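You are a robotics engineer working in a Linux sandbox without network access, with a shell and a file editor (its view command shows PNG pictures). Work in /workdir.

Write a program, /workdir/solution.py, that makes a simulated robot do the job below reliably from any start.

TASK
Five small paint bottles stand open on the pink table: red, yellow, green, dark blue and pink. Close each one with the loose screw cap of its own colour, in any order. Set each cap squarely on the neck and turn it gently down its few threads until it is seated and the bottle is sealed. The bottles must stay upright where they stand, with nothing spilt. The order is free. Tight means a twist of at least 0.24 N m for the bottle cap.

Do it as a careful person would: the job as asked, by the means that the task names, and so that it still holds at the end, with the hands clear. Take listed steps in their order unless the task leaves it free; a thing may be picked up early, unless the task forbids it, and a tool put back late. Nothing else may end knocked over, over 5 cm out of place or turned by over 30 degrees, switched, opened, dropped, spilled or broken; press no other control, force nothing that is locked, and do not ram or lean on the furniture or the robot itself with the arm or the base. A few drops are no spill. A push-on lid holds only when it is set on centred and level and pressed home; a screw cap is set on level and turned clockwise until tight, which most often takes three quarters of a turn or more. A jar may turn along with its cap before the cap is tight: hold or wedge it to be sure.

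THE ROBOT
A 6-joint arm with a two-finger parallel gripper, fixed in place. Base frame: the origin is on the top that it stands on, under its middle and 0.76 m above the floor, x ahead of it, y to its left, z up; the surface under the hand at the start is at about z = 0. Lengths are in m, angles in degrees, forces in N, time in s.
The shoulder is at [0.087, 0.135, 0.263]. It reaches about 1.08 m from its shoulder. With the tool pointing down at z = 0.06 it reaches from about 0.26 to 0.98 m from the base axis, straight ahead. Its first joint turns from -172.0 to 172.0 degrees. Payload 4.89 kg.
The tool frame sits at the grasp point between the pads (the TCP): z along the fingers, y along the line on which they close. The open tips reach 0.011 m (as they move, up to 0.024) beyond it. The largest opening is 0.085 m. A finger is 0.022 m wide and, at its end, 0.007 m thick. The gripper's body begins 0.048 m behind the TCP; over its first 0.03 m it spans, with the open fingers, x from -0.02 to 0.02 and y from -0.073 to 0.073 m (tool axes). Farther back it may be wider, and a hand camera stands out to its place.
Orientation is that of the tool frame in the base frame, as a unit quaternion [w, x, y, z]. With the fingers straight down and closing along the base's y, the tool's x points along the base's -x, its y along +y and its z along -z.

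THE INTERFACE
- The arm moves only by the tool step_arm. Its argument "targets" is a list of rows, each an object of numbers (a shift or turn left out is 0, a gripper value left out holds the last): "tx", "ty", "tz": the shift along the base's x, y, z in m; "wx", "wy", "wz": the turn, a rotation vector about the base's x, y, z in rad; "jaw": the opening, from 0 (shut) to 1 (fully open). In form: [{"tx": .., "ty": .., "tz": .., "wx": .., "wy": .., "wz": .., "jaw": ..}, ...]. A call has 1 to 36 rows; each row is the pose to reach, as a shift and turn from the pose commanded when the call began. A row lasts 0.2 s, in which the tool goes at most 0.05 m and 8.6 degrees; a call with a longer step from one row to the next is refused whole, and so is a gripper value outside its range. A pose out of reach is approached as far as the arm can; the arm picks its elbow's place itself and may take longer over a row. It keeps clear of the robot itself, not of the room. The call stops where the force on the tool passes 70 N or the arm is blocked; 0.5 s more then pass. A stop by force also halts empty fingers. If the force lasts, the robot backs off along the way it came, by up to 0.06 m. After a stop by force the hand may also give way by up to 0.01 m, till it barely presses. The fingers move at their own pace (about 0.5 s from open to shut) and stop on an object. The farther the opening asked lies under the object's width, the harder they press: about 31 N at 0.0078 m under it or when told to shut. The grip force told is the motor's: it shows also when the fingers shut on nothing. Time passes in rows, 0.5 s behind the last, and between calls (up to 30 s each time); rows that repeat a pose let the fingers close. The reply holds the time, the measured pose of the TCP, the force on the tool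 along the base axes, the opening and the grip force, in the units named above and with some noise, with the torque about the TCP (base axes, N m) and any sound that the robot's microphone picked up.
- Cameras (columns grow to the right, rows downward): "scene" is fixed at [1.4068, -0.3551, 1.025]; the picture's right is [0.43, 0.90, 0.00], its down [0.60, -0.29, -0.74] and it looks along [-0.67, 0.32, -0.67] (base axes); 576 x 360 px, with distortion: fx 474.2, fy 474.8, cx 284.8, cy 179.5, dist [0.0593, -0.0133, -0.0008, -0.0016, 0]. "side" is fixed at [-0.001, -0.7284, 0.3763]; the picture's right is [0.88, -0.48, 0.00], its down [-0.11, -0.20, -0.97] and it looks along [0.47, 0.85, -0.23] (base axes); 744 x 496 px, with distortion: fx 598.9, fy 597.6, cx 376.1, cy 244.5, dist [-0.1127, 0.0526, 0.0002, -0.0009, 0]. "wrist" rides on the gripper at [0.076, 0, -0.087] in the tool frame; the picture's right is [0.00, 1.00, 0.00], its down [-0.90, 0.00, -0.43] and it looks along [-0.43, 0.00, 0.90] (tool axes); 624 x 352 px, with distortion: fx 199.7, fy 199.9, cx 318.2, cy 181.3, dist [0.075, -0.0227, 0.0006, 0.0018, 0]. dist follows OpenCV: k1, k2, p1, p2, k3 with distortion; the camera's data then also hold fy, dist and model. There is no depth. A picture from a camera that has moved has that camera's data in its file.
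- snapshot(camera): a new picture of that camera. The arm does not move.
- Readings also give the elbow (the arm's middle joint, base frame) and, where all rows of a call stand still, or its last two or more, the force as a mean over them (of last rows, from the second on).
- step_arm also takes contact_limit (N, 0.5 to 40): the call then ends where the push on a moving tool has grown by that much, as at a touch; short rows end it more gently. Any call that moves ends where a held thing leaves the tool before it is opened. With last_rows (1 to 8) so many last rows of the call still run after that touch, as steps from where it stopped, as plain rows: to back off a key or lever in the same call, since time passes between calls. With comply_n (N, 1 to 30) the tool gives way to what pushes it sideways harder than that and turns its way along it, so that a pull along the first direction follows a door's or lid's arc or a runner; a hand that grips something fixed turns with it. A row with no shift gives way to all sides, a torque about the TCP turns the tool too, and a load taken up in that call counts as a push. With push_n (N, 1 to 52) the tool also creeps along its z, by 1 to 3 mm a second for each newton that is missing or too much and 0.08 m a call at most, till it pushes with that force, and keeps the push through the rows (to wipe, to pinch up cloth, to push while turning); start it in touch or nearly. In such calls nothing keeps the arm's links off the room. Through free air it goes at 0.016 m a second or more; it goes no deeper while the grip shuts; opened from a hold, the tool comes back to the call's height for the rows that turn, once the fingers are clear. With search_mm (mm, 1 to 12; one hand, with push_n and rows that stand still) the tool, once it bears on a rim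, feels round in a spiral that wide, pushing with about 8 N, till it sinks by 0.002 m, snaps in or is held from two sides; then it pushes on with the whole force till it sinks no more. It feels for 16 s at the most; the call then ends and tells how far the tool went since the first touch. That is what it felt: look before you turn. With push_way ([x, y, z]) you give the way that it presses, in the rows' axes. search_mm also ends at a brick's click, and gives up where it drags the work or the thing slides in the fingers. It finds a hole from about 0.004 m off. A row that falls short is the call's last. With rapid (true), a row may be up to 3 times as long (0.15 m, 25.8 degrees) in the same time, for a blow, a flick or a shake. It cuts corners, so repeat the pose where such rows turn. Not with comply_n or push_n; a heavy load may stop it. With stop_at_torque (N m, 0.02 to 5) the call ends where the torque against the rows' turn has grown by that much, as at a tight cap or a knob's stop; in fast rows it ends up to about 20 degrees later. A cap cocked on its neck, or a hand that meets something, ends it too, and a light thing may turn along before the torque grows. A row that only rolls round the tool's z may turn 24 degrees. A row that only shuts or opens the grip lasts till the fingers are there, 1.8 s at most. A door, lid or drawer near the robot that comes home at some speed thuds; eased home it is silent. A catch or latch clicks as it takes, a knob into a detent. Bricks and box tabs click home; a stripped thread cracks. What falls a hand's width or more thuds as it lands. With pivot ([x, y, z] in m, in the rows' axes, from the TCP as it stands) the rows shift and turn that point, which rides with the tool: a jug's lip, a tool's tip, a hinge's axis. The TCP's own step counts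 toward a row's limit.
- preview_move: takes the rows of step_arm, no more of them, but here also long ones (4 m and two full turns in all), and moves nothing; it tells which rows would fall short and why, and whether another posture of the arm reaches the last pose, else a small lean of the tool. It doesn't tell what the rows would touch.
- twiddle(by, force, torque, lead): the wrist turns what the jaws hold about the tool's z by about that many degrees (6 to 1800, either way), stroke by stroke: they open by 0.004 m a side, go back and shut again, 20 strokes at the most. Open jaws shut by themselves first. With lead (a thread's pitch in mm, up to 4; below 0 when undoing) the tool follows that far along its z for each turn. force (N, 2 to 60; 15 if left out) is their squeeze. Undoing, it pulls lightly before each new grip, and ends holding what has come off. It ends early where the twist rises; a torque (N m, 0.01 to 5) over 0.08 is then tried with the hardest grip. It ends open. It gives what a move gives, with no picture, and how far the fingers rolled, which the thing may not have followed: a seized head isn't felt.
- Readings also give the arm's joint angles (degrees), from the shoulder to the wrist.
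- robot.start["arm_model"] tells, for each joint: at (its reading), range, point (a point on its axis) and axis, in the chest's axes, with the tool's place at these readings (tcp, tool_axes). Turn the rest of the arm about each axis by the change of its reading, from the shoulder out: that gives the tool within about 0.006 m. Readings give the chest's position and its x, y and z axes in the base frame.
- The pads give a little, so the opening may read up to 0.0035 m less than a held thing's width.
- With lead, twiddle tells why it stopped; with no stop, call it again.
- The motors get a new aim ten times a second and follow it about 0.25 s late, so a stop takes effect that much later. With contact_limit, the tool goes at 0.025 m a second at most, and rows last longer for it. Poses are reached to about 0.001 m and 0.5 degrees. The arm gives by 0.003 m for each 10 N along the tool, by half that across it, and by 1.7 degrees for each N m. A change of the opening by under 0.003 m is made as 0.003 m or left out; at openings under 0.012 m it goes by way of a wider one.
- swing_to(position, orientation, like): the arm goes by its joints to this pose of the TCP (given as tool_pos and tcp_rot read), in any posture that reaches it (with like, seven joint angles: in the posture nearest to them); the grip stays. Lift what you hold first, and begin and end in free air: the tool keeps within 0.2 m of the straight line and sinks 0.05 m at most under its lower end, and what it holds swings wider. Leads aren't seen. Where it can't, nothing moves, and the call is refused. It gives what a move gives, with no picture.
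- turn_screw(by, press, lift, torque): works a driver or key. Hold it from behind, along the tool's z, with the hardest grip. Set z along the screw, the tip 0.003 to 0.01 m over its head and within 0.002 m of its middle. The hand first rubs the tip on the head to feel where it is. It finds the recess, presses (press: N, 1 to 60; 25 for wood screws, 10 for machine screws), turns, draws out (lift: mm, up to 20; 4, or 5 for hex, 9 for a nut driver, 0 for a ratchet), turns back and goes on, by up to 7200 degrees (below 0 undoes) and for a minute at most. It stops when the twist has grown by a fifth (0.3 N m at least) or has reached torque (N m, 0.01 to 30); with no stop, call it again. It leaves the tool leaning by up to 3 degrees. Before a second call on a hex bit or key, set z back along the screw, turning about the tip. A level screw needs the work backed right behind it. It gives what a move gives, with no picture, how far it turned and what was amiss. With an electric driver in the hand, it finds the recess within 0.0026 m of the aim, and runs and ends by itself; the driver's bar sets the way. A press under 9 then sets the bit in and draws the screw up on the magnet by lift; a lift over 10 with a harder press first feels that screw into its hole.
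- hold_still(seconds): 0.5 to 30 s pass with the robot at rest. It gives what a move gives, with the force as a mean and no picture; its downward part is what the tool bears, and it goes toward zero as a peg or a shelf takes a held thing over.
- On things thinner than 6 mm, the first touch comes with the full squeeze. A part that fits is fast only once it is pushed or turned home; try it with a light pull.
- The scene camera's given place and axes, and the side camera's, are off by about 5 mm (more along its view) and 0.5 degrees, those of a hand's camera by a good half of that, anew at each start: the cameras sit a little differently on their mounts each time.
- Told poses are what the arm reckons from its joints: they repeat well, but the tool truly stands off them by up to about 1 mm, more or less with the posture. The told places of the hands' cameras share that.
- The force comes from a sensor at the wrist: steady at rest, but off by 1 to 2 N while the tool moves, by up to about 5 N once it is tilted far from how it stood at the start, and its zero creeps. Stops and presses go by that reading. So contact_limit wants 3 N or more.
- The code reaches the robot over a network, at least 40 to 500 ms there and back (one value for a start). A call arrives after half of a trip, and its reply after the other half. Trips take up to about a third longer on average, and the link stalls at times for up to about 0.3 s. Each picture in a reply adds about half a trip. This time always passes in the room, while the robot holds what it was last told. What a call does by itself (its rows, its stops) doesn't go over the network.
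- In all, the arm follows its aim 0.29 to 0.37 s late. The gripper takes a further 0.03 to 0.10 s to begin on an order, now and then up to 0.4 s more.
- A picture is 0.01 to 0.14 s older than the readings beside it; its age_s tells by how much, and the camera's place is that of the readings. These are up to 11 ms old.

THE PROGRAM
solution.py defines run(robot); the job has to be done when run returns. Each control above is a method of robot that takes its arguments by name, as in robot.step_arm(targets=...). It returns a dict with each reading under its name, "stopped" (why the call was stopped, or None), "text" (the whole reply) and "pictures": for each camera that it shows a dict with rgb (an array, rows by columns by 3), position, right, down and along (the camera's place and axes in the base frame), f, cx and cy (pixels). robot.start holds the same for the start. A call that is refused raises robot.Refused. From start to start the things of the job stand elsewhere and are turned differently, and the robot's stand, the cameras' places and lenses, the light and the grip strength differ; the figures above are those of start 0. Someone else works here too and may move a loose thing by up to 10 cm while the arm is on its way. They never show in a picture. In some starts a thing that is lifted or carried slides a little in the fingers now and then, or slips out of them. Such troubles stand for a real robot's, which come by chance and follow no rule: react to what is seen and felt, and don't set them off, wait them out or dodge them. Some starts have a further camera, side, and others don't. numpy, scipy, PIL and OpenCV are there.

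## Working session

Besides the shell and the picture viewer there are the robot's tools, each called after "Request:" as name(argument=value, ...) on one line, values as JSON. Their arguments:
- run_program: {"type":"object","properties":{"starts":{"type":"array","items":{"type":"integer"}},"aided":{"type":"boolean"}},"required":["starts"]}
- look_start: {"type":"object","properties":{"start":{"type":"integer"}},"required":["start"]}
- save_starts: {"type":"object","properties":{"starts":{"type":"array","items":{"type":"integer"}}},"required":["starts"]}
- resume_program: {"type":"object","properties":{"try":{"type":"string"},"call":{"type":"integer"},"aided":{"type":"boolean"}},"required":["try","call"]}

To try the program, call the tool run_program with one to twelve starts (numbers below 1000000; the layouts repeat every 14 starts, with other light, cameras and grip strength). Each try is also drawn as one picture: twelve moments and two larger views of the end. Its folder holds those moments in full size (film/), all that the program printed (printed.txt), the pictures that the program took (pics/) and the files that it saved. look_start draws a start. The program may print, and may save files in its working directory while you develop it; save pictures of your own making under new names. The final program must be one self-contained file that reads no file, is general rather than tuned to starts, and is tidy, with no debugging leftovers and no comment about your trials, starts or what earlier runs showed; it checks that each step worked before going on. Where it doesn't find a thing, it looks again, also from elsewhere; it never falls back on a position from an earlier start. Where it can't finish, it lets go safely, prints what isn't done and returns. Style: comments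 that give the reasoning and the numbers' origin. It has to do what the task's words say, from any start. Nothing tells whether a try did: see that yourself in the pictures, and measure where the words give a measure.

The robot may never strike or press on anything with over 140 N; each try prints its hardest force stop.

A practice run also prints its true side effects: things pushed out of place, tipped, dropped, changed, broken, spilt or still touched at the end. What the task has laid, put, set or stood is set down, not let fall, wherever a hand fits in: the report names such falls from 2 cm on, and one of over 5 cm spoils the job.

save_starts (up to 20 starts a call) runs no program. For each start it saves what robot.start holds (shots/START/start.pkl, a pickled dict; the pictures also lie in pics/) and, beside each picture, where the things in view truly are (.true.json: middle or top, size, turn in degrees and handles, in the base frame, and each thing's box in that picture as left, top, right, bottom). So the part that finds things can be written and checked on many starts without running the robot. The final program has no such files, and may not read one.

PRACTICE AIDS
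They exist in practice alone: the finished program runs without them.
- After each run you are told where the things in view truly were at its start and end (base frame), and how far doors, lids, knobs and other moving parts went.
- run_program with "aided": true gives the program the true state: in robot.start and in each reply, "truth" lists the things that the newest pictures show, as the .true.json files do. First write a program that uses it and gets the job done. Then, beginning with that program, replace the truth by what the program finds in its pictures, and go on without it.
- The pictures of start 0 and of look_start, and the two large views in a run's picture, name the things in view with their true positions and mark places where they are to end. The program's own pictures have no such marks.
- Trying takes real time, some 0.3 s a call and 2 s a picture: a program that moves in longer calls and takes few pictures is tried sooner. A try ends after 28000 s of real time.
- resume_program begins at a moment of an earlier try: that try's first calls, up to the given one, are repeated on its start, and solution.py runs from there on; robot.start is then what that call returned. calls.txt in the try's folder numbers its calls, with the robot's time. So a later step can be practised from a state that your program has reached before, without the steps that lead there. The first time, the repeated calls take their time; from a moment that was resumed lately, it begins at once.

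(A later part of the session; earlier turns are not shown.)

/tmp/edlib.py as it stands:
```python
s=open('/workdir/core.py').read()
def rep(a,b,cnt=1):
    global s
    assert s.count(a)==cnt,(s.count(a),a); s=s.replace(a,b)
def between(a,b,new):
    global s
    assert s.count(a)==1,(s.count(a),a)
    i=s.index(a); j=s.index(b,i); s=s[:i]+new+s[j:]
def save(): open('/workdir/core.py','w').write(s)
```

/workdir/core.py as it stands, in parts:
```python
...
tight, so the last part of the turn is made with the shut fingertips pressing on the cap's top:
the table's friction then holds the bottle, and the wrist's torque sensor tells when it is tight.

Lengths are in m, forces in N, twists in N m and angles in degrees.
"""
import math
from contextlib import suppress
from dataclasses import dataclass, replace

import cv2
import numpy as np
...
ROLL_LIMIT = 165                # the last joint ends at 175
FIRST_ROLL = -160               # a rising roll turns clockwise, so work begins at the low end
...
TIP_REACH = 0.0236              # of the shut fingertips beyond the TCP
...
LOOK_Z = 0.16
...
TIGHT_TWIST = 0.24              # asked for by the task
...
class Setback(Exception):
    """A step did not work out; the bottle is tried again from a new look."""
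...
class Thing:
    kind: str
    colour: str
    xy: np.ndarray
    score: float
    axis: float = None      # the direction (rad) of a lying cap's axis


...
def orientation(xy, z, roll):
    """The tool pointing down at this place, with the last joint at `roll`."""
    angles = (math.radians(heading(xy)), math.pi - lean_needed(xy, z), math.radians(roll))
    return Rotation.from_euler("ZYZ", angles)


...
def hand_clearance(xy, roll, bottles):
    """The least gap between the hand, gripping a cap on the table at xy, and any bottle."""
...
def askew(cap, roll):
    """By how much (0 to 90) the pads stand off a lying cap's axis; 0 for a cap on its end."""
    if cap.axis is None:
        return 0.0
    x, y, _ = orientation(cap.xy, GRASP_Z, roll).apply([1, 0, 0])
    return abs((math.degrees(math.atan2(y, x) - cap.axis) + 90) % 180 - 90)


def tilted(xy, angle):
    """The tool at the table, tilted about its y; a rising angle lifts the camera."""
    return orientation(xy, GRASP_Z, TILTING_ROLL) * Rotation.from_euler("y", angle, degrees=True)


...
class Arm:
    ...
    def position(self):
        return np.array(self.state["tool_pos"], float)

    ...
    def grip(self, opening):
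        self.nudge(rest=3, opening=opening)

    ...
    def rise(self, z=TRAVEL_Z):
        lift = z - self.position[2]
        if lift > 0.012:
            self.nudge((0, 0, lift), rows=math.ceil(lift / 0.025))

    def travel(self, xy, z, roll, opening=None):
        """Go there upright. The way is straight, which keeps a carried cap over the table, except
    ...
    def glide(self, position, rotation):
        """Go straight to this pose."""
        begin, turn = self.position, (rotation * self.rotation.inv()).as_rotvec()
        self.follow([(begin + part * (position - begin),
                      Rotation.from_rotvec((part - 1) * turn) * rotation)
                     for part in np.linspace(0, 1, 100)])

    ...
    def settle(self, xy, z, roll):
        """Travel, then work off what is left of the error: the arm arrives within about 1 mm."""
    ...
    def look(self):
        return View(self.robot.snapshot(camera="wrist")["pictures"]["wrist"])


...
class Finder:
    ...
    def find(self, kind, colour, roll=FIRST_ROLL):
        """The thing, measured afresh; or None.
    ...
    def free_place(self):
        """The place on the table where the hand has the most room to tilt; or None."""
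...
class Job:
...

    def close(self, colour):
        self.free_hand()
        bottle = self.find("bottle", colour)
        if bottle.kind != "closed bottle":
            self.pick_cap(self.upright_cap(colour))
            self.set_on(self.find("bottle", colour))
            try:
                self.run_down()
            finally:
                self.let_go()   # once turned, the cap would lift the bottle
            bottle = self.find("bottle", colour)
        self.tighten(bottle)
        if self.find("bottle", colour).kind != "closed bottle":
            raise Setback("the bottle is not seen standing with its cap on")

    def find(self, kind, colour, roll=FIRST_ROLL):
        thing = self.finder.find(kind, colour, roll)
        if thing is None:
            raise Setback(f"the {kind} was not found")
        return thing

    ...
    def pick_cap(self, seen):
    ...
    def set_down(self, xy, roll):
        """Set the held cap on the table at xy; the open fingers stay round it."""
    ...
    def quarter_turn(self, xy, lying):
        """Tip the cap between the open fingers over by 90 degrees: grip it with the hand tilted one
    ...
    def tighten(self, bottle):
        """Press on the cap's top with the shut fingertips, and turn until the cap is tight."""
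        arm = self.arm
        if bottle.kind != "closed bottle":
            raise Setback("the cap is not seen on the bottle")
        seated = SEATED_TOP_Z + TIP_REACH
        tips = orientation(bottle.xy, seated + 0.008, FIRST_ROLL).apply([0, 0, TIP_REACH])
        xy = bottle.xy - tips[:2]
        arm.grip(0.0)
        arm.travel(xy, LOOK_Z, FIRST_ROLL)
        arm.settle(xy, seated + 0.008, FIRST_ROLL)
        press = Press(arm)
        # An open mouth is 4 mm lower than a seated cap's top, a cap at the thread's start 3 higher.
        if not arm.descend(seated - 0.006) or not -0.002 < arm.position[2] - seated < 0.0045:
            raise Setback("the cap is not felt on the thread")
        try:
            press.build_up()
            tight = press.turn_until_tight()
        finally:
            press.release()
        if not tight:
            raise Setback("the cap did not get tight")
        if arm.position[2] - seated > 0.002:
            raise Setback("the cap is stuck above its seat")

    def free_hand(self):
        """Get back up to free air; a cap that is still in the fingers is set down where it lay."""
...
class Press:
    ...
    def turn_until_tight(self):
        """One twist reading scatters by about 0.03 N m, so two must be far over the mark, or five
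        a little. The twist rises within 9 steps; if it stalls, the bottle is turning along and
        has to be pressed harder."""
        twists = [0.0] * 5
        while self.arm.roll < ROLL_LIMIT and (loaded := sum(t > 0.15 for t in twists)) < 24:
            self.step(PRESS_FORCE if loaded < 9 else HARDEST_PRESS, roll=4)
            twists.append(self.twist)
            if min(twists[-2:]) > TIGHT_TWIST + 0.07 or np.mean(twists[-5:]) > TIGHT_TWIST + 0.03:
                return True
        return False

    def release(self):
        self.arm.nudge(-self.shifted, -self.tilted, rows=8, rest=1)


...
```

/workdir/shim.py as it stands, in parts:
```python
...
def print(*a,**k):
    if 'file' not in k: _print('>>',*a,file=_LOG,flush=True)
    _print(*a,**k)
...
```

```bash
cd /workdir && cat > /tmp/exp5.py <<'EOF'

def run(robot):
    job=Job(robot); arm=job.arm; F=job.finder
    place=F.free_place()
    def by_ends(s,cap,bottles):
        return max((r for r in range(FIRST_ROLL,ROLL_LIMIT,5) if cap.axis is None or askew(cap,r)>=84),key=lambda r:round(hand_clearance(cap.xy,r,bottles),3))
    Job.choose_roll=by_ends
    colour='red'
    cap=job.find('cap',colour); job.pick_cap(cap); target,roll=cap.xy,job.grasp.roll
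    job.set_down(place,-90); job.quarter_turn(place,False)
    arm.rise(); arm.glide(arm.position,tilted(place,0))
    print('staged')
    for _ in range(2):
        try:
            job.close(colour); print('closed'); break
        except Setback as e: print('setback',e)
    job.free_hand()
EOF
cat core.py /tmp/exp5.py shim.py > solution.py && python3 -c "import solution"
```

```text
(no output)
```

Request:
run_program(starts=[67,72], aided=true)

```text
start 67: the program ran to its end; ended at 721 s after 407 calls; force stops 0; side effects: none; picture: runs/032_start67/film.png
truly, at the start (base frame, m): bottle of green watercolour middle [0.78, 0.165, 0.055], turned -141.0 degrees; bottle of red watercolour middle [0.605, -0.234, 0.055], turned -89.0 degrees; bottle of yellow watercolour middle [0.786, -0.059, 0.055], turned 77.0 degrees; bottle of dark blue watercolour middle [0.31, -0.479, 0.055], turned 155.0 degrees; bottle of pink watercolour middle [0.601, 0.138, 0.055], turned 6.0 degrees; bottle cap middle [0.516, -0.233, 0.008], turned 45.0 degrees; bottle cap middle [0.41, -0.339, 0.008], turned 45.0 degrees; blue-hub syringe middle [0.227, -0.2, 0.005], turned 149.0 degrees; bottle cap middle [0.622, -0.127, 0.008], turned 45.0 degrees; blue-hub syringe plunger middle [0.195, -0.253, 0.007], slid to 0.0306 (shut 0.0, open 0.053); innermost cup of the lying stack middle [0.26, -0.002, 0.03], turned -13.0 degrees; stacked paper cup middle [0.261, 0.003, 0.029], turned 175.0 degrees; stacked paper cup middle [0.262, 0.009, 0.028], turned 154.0 degrees; stacked paper cup middle [0.263, 0.014, 0.027], turned -20.0 degrees; stacked paper cup middle [0.264, 0.02, 0.027], turned -5.0 degrees; stacked paper cup middle [0.265, 0.025, 0.026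], turned -159.0 degrees
truly, at the end (base frame, m): bottle of green watercolour middle [0.78, 0.165, 0.055], turned -141.0 degrees; bottle of red watercolour middle [0.605, -0.235, 0.055], turned -101.0 degrees; bottle of yellow watercolour middle [0.786, -0.059, 0.055], turned 77.0 degrees; bottle of dark blue watercolour middle [0.31, -0.479, 0.055], turned 155.0 degrees; bottle of pink watercolour middle [0.601, 0.138, 0.055], turned 6.0 degrees; bottle cap middle [0.605, -0.235, 0.106], turned -143.0 degrees; bottle cap middle [0.622, -0.127, 0.008], turned 45.0 degrees; bottle cap middle [0.41, -0.339, 0.008], turned 45.0 degrees; bottle cap middle [0.728, -0.021, 0.008], turned 45.0 degrees; scalloped card middle [0.405, 0.111, 0.001], turned 20.0 degrees; innermost cup of the lying stack middle [0.26, -0.002, 0.03], turned -13.0 degrees; stacked paper cup middle [0.261, 0.003, 0.029], turned 175.0 degrees; stacked paper cup middle [0.262, 0.009, 0.028], turned 154.0 degrees; blue-hub syringe middle [0.227, -0.2, 0.005], turned 149.0 degrees; stacked paper cup middle [0.263, 0.014, 0.027], turned -20.0 degrees; stacked paper cup middle [0.264, 0.02, 0.027], turned -5.0 degrees
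truly, parts that move: blue-hub syringe plunger slides from 0 (shut) to 53 (open) mm: 30.6 at the start, 30.6 to 30.6 on the way, 30.6 at the end; turntable plate turns from 0 (shut) to 360 (open) degrees: -0 at the start, -0 to -0 on the way, -0 at the end; green-hub syringe plunger slides from 0 (shut) to 53 (open) mm: -0 at the start, -0 to -0 on the way, -0 at the end; yellow-hub syringe plunger slides from 0 (shut) to 53 (open) mm: 25.5 at the start, 25.5 to 25.5 on the way, 25.5 at the end
staged
closed

start 72: the program ran to its end; ended at 879 s after 431 calls; force stops 0; side effects: none; picture: runs/032_start72/film.png
truly, at the start (base frame, m): bottle of green watercolour middle [0.644, 0.193, 0.055], turned 102.0 degrees; bottle of red watercolour middle [0.472, -0.197, 0.055], turned -179.0 degrees; bottle of yellow watercolour middle [0.598, -0.304, 0.055], turned 113.0 degrees; bottle of dark blue watercolour middle [0.548, -0.155, 0.055], turned 158.0 degrees; bottle of pink watercolour middle [0.747, 0.007, 0.055], turned -161.0 degrees; bottle cap middle [0.445, -0.375, 0.008], turned 45.0 degrees; blue-hub syringe plunger middle [0.23, -0.288, 0.007], slid to 0.0306 (shut 0.0, open 0.053); blue-hub syringe middle [0.262, -0.235, 0.005], turned 149.0 degrees; bottle cap middle [0.552, -0.269, 0.008], turned 45.0 degrees; needle guard middle [0.164, -0.307, 0.003], turned 115.0 degrees; cocktail stick middle [0.191, -0.192, 0.001], turned 145.0 degrees; cocktail stick middle [0.167, -0.177, 0.001], turned 152.0 degrees; innermost cup of the lying stack middle [0.296, -0.037, 0.03], turned -13.0 degrees; bottle cap middle [0.658, -0.163, 0.008], turned 45.0 degrees; stacked paper cup middle [0.297, -0.032, 0.029], turned 175.0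 degrees; stacked paper cup middle [0.298, -0.027, 0.028], turned 154.0 degrees
truly, at the end (base frame, m): bottle of green watercolour middle [0.644, 0.193, 0.055], turned 102.0 degrees; bottle of red watercolour middle [0.472, -0.197, 0.055], turned 171.0 degrees; bottle of yellow watercolour middle [0.598, -0.304, 0.055], turned 113.0 degrees; bottle of dark blue watercolour middle [0.548, -0.155, 0.055], turned 158.0 degrees; bottle of pink watercolour middle [0.747, 0.007, 0.055], turned -161.0 degrees; bottle cap middle [0.472, -0.197, 0.106], turned -113.0 degrees; innermost cup of the lying stack middle [0.296, -0.037, 0.03], turned -13.0 degrees; stacked paper cup middle [0.297, -0.032, 0.029], turned 175.0 degrees; stacked paper cup middle [0.298, -0.027, 0.028], turned 154.0 degrees; stacked paper cup middle [0.299, -0.021, 0.027], turned -20.0 degrees; stacked paper cup middle [0.3, -0.016, 0.027], turned -5.0 degrees; stacked paper cup middle [0.301, -0.01, 0.026], turned -159.0 degrees; stacked paper cup middle [0.302, -0.005, 0.025], turned 169.0 degrees; scalloped card middle [0.44, 0.075, 0.001], turned 20.0 degrees; blue-hub syringe middle [0.262, -0.235, 0.005], turned 149.0 degrees; bottle cap middle [0.658, -0.163, 0.008], turned 45.0 degrees
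truly, parts that move: blue-hub syringe plunger slides from 0 (shut) to 53 (open) mm: 30.6 at the start, 30.6 to 30.6 on the way, 30.6 at the end; turntable plate turns from 0 (shut) to 360 (open) degrees: -0 at the start, -0 to -0 on the way, -0 at the end; green-hub syringe plunger slides from 0 (shut) to 53 (open) mm: -0 at the start, -0 to -0 on the way, -0 at the end; yellow-hub syringe plunger slides from 0 (shut) to 53 (open) mm: 25.5 at the start, 25.5 to 25.5 on the way, 25.5 at the end
staged
closed
```

```bash
cd /workdir && grep -n "pick_cap.*grip\|below.*cap red" runs/032_start67/log.txt | cut -c1-220 | head -30
```

```text
144:   below cap red [ 0.5153 -0.233 ] 0.68
151:   below cap red [ 0.5154 -0.2333] 0.68
155:   below cap red [ 0.5157 -0.2328] 0.70
163:   below cap red [ 0.5155 -0.2331] 0.69
170:142 pick_cap/grip t 234.8 d[0.0 0.0 0.0] [0.5149, -0.2329, 0.025] lean 0.1 0.0 roll -64.8 F [-0.07, 0.13, 0.16] T [0.08, 0.0, 0.01] w 0.0271 16.8   | cap [0.516, -0.233, 0.008] 45/0
192:   below lying cap red [ 0.4285 -0.1382] 0.64
262:   below lying cap red [ 0.4281 -0.1377] 0.65
267:228 upright_cap/turn_over/pick_cap/grip t 390.3 d[0.0 0.0 0.0] [0.4285, -0.1382, 0.025] lean 0.1 -0.0 roll -5.3 F [-0.26, -0.01, 0.47] T [0.0, 0.03, 0.01] w 0.0161 21.0   | cap [0.429, -0.139, 0.014] 145/90
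288:   below upturned cap red [ 0.3498 -0.2711] 0.68
355:   below upturned cap red [ 0.3498 -0.2709] 0.68
360:312 upright_cap/turn_over/pick_cap/grip t 543.9 d[0.0 0.0 0.0] [0.3495, -0.2707, 0.0252] lean 0.2 -0.2 roll -160.1 F [0.26, 0.25, 0.58] T [-0.05, 0.12, 0.0] w 0.0271 17.2   | cap [0.349, -0.271, 0.008] 178/180
388:   below cap red [ 0.45   -0.0999] 0.70
391:   below cap red [ 0.4503 -0.0999] 0.68
396:346 pick_cap/grip t 620.8 d[0.0 0.0 0.0] [0.4496, -0.0999, 0.0243] lean -0.1 0.2 roll -160.2 F [0.04, 0.45, 0.35] T [-0.07, -0.01, 0.02] w 0.0276 20.2   | cap [0.45, -0.101, 0.008] 142/0
```

```bash
cd /workdir && cp core.py core_032.py && python3 --version && cat > /tmp/e1.py <<'EOF'
exec(open('/tmp/edlib.py').read())
rep('''the table's friction then holds the bottle, and the wrist's torque sensor tells when it is tight.

''','''the table's friction then holds the bottle, and the wrist's torque sensor tells when it is tight.

A step that fails raises Setback, and that bottle is taken up again later from a new look. A cap
that has slipped out of the fingers is searched for, and stood up again if it has fallen over.

''')
rep('''from dataclasses import dataclass, replace
''','''from dataclasses import dataclass, replace
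from typing import Optional
''')
rep('''    axis: float = None      # the direction (rad) of a lying cap's axis''',
'''    axis: Optional[float] = None    # the direction (rad) of a lying cap's axis''')
rep('''    def close(self, colour):
        self.free_hand()''','''    def close(self, colour):
        """Close this bottle, from whatever state it is in; gives the twist reached."""
        self.free_hand()''')
rep('''        self.tighten(bottle)
        if self.find("bottle", colour).kind != "closed bottle":
            raise Setback("the bottle is not seen standing with its cap on")
''','''        twist = self.tighten(bottle)
        if self.find("bottle", colour).kind != "closed bottle":
            raise Setback("the bottle is not seen standing with its cap on")
        return twist
''')
rep('''        tips = orientation(bottle.xy, seated + 0.008, FIRST_ROLL).apply([0, 0, TIP_REACH])
        xy = bottle.xy - tips[:2]
        arm.grip(0.0)
        arm.travel(xy, LOOK_Z, FIRST_ROLL)
        arm.settle(xy, seated + 0.008, FIRST_ROLL)
''','''        above = seated + 0.015      # clears even a cap that only lies on the rim
        xy = bottle.xy - orientation(bottle.xy, above, FIRST_ROLL).apply([0, 0, TIP_REACH])[:2]
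        arm.grip(0.0)
        arm.travel(xy, LOOK_Z, FIRST_ROLL)
        arm.settle(xy, above, FIRST_ROLL)
''')
rep('''            tight = press.turn_until_tight()
        finally:
            press.release()
        if not tight:
            raise Setback("the cap did not get tight")
        if arm.position[2] - seated > 0.002:
            raise Setback("the cap is stuck above its seat")
''','''            twist = press.turn_until_tight()
        finally:
            press.release()
        if arm.position[2] - seated > 0.002:
            raise Setback("the cap is stuck above its seat")
        return twist
''')
rep('''            if min(twists[-2:]) > TIGHT_TWIST + 0.07 or np.mean(twists[-5:]) > TIGHT_TWIST + 0.03:
                return True
        return False
''','''            if min(twists[-2:]) > TIGHT_TWIST + 0.07:
                return np.mean(twists[-2:])
            if np.mean(twists[-5:]) > TIGHT_TWIST + 0.03:
                return np.mean(twists[-5:])
        raise Setback("the cap did not get tight")
''')
rep('''        """One twist reading scatters by about 0.03 N m, so two must be far over the mark, or five
        a little. The twist rises within 9 steps; if it stalls, the bottle is turning along and
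        has to be pressed harder."""''','''        """Turn in steps of 4 degrees; gives the twist reached.

        One twist reading scatters by about 0.03 N m, so two must be far over the mark, or five
        a little. The twist rises within 9 steps; if it stalls, the bottle is turning along and
        has to be pressed harder.
        """''')
rep('''                job.close(colour)
                del undone[colour]
                print(f"The {colour} bottle is closed and tight.")''','''                twist = job.close(colour)
                del undone[colour]
                print(f"The {colour} bottle is closed, with a twist of {twist:.2f} N m.")''')
save()
EOF
python3 /tmp/e1.py && awk 'length>100' core.py; cat core.py shim.py > solution.py && python3 -c "import solution" && cat summ.py | head -60; grep -n "tighten" runs/032_start67/log.txt | cut -c1-200 | head -50
```

```text
Python 3.13.15
import re,sys,glob,numpy as np
V=len(sys.argv)>2
for f in sorted(glob.glob('/workdir/runs/%s*/log.txt'%sys.argv[1])):
    print('==',f.split('/')[-2]); out=[]; pre=''; taps=[]; aside=''; A=[]; B=[]
    for l in open(f):
        m=re.match(r'(\d+) (\S*) t (\S+) d\[(.*?)\] (\[.*?\]).*roll (\S+) F (\[.*?\]) T (\[.*?\]) w (\S+) (\S+)(.*)',l)
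        if m and taps and not m[2].startswith('set_on'): out.append('rim%.1f x%d %.1f'%(taps[0],(len(taps)+1)//2-1,taps[-1])); taps=[]
        if l.startswith('>>'):
            t=l[3:].strip(); t='OK' if 'and tight' in t else t
            if V or t!='OK' or any(o[0] in '{T!' or o.startswith('SUR') and o is not out[0] for o in out): print('  ',' '.join(out),'=>',t)
            else: B.append(' '.join(o for o in out if o.startswith('rim')).split()[1] if any(o.startswith('rim') for o in out) else '-')
            out=[]
        elif l.startswith('   aside'): aside=l[9:].strip()
        elif l.startswith('   height'):
            if 'False' in l: out.append('no(%s; %s)'%(re.sub(' +',' ',l[10:-7]),aside))
            else: A.append([float(x) for x in aside.split()]+[float(l.split()[-2])])
        elif l.startswith('   spot cap'): out.append('SURVEY'+l.split()[2])
        elif l.startswith('   below') and float(l.split()[-1])<0.33: out.append('low'+l.split()[-1])
        elif m:
            w=m[2]; p=eval(m[5]); F=eval(m[7]); T=eval(m[8]); y=re.findall(r'bot \[.*?\] (-?\d+)/(\d+)',l)
            if w=='pick_cap/grip' and float(m[9])<0.04: out.append('#%s grip%.0fN'%(m[1],float(m[10])))
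            if w=='set_on/descend': taps.append(1e3*p[2])
            if w=='run_down': out.append('r%.1f'%(1e3*p[2]))
            if w=='tighten/descend': top='#%s top%.1f'%(m[1],1e3*p[2])+('(%s)'%y[0][0] if y else '')
            if w=='tighten/step' and top: out.append(top); top=''
            if w=='tighten/step' and float(m[6])>-158 and T[2]>0.1: out.append('%.0f'%(100*T[2]))
            if w=='tighten/step': pre='%.0fN'%F[2]
            if w=='tighten/release': out.append(pre+('(%s)'%y[0][0] if y else '')+' z%.1f'%(1e3*p[2]))
            if y and int(y[0][1])>2: out.append('TILT%s@%s'%(y[0][1],m[1]))
            if 'stopped' in m[11] or 'heard' in m[11]: out.append('{#%s %s %s}'%(m[1],w,re.sub(r'\| (bot|cap) .*?/\d+','',m[11]).strip()))
            last=m[1],m[3]
    if out: print(' '.join(out))
    A=np.array(A); print('   plain:',*B,'calls',*last,'| aside max %.1f min %.2f top min %.2f'%(A[:,0].max(),A[:,1].min(),A[:,2].min()) if len(A) else '')
426:374 tighten/grip t 674.3 d[0.0 0.0 0.0] [0.5594, -0.173, 0.1591] lean 0.2 0.3 roll -160.0 F [-0.08, 0.16, -0.04] T [-0.01, -0.02, 0.0] w 0.0 29.0  
427:375 tighten/travel t 675.8 d[45.9 -61.3 0.9] [0.6056, -0.235, 0.1599] lean -0.3 -0.2 roll -160.1 F [-0.4, 0.2, -0.3] T [-0.04, -0.06, 0.01] w 0.0 28.7   | bot [0.606, -0.234, 0.055] -92/0 | cap [0
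428:376 tighten/settle/travel t 677.0 d[-0.3 0.7 -14.3] [0.6048, -0.2342, 0.1462] lean 0.3 -0.0 roll -160.2 F [0.5, 0.4, 0.3] T [-0.05, 0.07, 0.01] w 0.0 28.9   | bot [0.606, -0.234, 0.055] -92/0 | ca
429:377 tighten t 678.2 d[0.0 0.0 0.0] [0.6048, -0.2342, 0.1463] lean 0.3 -0.0 roll -160.2 F [0.24, 0.31, 0.13] T [-0.05, 0.04, 0.02] w 0.0 28.5   | bot [0.606, -0.234, 0.055] -92/0 | cap [0.606, -0.2
430:378 tighten t 679.5 d[0.0 0.0 0.0] [0.6048, -0.2342, 0.1463] lean 0.3 -0.0 roll -160.2 F [0.26, 0.34, 0.14] T [-0.07, 0.01, 0.01] w 0.0 29.6   | bot [0.606, -0.234, 0.055] -92/0 | cap [0.606, -0.2
431:379 tighten t 680.8 d[0.0 0.0 0.0] [0.6048, -0.2342, 0.1463] lean 0.3 -0.0 roll -160.2 F [0.26, 0.3, 0.11] T [-0.06, 0.07, 0.01] w 0.0 29.3   | bot [0.606, -0.234, 0.055] -92/0 | cap [0.606, -0.23
432:380 tighten/descend t 682.9 d[0.0 0.0 -14.7] [0.6051, -0.2343, 0.1364] lean 0.3 -0.0 roll -160.2 F [-0.2, 0.4, 0.9] T [-0.05, -0.02, 0.01] w 0.0 25.2 TOUCH  | bot [0.606, -0.234, 0.055] -92/0 | ca
433:381 tighten/descend t 684.1 d[0.0 0.0 -4.8] [0.6051, -0.2343, 0.1364] lean 0.3 -0.0 roll -160.2 F [-0.2, 0.2, 0.5] T [-0.02, 0.01, 0.02] w 0.0 26.1 TOUCH  | bot [0.606, -0.234, 0.055] -92/0 | cap 
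434:382 tighten/step t 686.0 d[-1.0 0.6 -4.0] [0.605, -0.2342, 0.1362] lean 0.5 -0.1 roll -160.2 F [0.98, 0.02, 8.75] T [-0.04, 0.0, 0.01] w 0.0 25.8   | bot [0.605, -0.234, 0.055] -92/0 | cap [0.605,
435:383 tighten/step t 687.9 d[-0.7 0.5 -4.0] [0.6049, -0.2342, 0.1361] lean 0.7 -0.1 roll -160.3 F [1.85, 0.11, 17.1] T [-0.01, 0.01, 0.01] w 0.0 26.1   | bot [0.605, -0.234, 0.055] -92/0 | cap [0.60
436:384 tighten/step t 689.8 d[-0.5 0.5 -4.0] [0.605, -0.2341, 0.1359] lean 0.5 -0.3 roll -160.2 F [0.8, -0.56, 26.03] T [0.02, 0.01, 0.01] w 0.0 25.8   | bot [0.605, -0.234, 0.055] -92/0 | cap [0.605
437:385 tighten/step t 691.9 d[-0.8 0.3 -4.0] [0.605, -0.2344, 0.1356] lean 0.1 -0.1 roll -160.1 F [-1.1, 0.48, 33.36] T [-0.05, -0.03, 0.02] w 0.0 25.8   | bot [0.605, -0.234, 0.055] -92/0 | cap [0.6
438:386 tighten/step t 693.8 d[-1.1 0.7 -4.0] [0.6049, -0.2344, 0.1356] lean 0.4 -0.1 roll -160.2 F [0.66, 1.18, 41.89] T [0.07, -0.05, 0.02] w 0.0 26.0   | bot [0.605, -0.234, 0.055] -92/0 | cap [0.6
439:387 tighten/step t 695.6 d[-0.7 0.8 -4.0] [0.6048, -0.2344, 0.1355] lean 0.4 -0.2 roll -160.2 F [0.05, 0.33, 50.69] T [0.05, 0.07, 0.02] w 0.0 25.4   | bot [0.605, -0.234, 0.055] -92/0 | cap [0.60
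440:388 tighten/step t 697.5 d[-0.4 0.4 -1.9] [0.6048, -0.2343, 0.1355] lean 0.5 -0.4 roll -160.1 F [0.62, -1.2, 54.69] T [0.07, 0.03, 0.02] w 0.0 25.5   | bot [0.605, -0.234, 0.055] -92/0 | cap [0.60
441:389 tighten/step t 698.6 d[-0.1 -0.1 -0.7] [0.6048, -0.2343, 0.1354] lean 0.5 -0.1 roll -156.3 F [-0.4, -0.6, 57.2] T [0.06, -0.02, 0.05] w 0.0 26.0   | bot [0.605, -0.234, 0.055] -92/0 | cap [0.6
442:390 tighten/step t 699.8 d[-0.1 -0.1 0.0] [0.6047, -0.2343, 0.1353] lean 0.6 0.0 roll -152.2 F [0.5, -0.5, 57.2] T [0.08, 0.08, 0.04] w 0.0 25.2   | bot [0.605, -0.234, 0.055] -92/0 | cap [0.605, 
443:391 tighten/step t 700.8 d[0.1 -0.1 0.0] [0.6048, -0.2342, 0.1353] lean 0.3 -0.0 roll -148.2 F [0.4, 0.2, 57.1] T [-0.02, 0.05, 0.04] w 0.0 25.8   | bot [0.605, -0.234, 0.055] -92/0 | cap [0.605, 
444:392 tighten/step t 702.0 d[0.0 -0.0 -0.0] [0.6048, -0.2342, 0.1353] lean 0.3 -0.0 roll -144.1 F [0.5, 0.2, 56.9] T [-0.08, 0.03, 0.05] w 0.0 26.3   | bot [0.605, -0.234, 0.055] -92/0 | cap [0.605,
445:393 tighten/step t 703.1 d[0.0 -0.0 -0.1] [0.6046, -0.2343, 0.1352] lean 0.5 0.2 roll -140.5 F [3.0, 0.9, 56.8] T [0.0, -0.01, 0.08] w 0.0 25.9   | bot [0.605, -0.234, 0.055] -92/0 | cap [0.605, -
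446:394 tighten/step t 704.2 d[0.6 0.2 -0.1] [0.6048, -0.2341, 0.1352] lean 0.2 0.0 roll -136.3 F [-0.2, -0.2, 57.1] T [-0.1, -0.01, 0.1] w 0.0 25.5   | bot [0.605, -0.234, 0.055] -92/0 | cap [0.605, 
447:395 tighten/step t 705.3 d[-0.1 -0.1 -0.0] [0.6047, -0.234, 0.1351] lean 0.2 -0.1 roll -132.2 F [-0.3, -0.3, 57.3] T [0.0, 0.02, 0.14] w 0.0 26.1   | bot [0.605, -0.234, 0.055] -92/0 | cap [0.605,
448:396 tighten/step t 706.4 d[-0.0 -0.2 0.1] [0.6048, -0.234, 0.1351] lean 0.2 0.0 roll -128.5 F [-2.1, 1.9, 58.4] T [0.06, 0.03, 0.19] w 0.0 25.8   | bot [0.605, -0.234, 0.055] -92/0 | cap [0.605, -
449:397 tighten/step t 707.5 d[-0.4 0.1 0.4] [0.6046, -0.2341, 0.1351] lean 0.4 0.1 roll -124.6 F [1.7, 2.2, 54.7] T [0.04, -0.01, 0.23] w 0.0 25.9   | bot [0.605, -0.234, 0.055] -93/0 | cap [0.605, -
450:398 tighten/step t 708.6 d[0.2 0.4 -0.7] [0.6048, -0.2337, 0.1351] lean 0.2 -0.2 roll -120.6 F [-0.1, -0.8, 56.7] T [-0.03, -0.02, 0.24] w 0.0 25.9   | bot [0.605, -0.234, 0.055] -93/0 | cap [0.60
451:399 tighten/step t 709.8 d[-0.1 -0.5 -0.1] [0.6048, -0.2338, 0.1351] lean 0.2 0.1 roll -116.8 F [0.6, 2.8, 57.5] T [0.05, -0.04, 0.25] w 0.0 25.5   | bot [0.605, -0.234, 0.055] -93/0 | cap [0.605,
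452:400 tighten/step t 710.9 d[0.1 0.2 0.1] [0.6048, -0.2337, 0.135] lean 0.3 -0.0 roll -112.6 F [-1.9, 1.8, 57.9] T [0.01, 0.05, 0.3] w 0.0 25.9   | bot [0.605, -0.234, 0.055] -94/0 | cap [0.605, -0.
453:401 tighten/step t 712.3 d[-0.3 -0.1 0.2] [0.6048, -0.2341, 0.135] lean 0.4 0.0 roll -108.6 F [2.6, 0.8, 56.8] T [-0.06, -0.02, 0.22] w 0.0 25.7   | bot [0.605, -0.235, 0.055] -98/0 | cap [0.605, 
454:402 tighten/step t 713.4 d[0.4 0.0 -0.1] [0.605, -0.234, 0.135] lean -0.1 -0.1 roll -104.8 F [0.0, -0.6, 57.1] T [-0.01, 0.02, 0.35] w 0.0 25.6   | bot [0.605, -0.235, 0.055] -98/0 | cap [0.605, -
455:403 tighten/step t 714.5 d[-0.2 -0.3 -0.0] [0.6049, -0.2343, 0.135] lean 0.5 0.0 roll -100.8 F [1.6, 2.4, 56.8] T [-0.02, 0.05, 0.3] w 0.0 26.2   | bot [0.606, -0.235, 0.055] -100/0 | cap [0.606, 
456:404 tighten/release t 717.0 d[5.0 -3.2 26.9] [0.6045, -0.2339, 0.136] lean 0.3 0.2 roll -100.1 F [0.7, -0.3, 1.1] T [0.01, 0.07, 0.01] w 0.0 25.7   | bot [0.605, -0.235, 0.055] -101/0 | cap [0.605
```

```bash
cd /workdir && sed -i "s/t='OK' if 'and tight' in t else t/t='OK' if ('and tight' in t or 'with a twist' in t) else t/" summ.py && cat core.py shim.py > solution.py
```

```text
(no output)
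```

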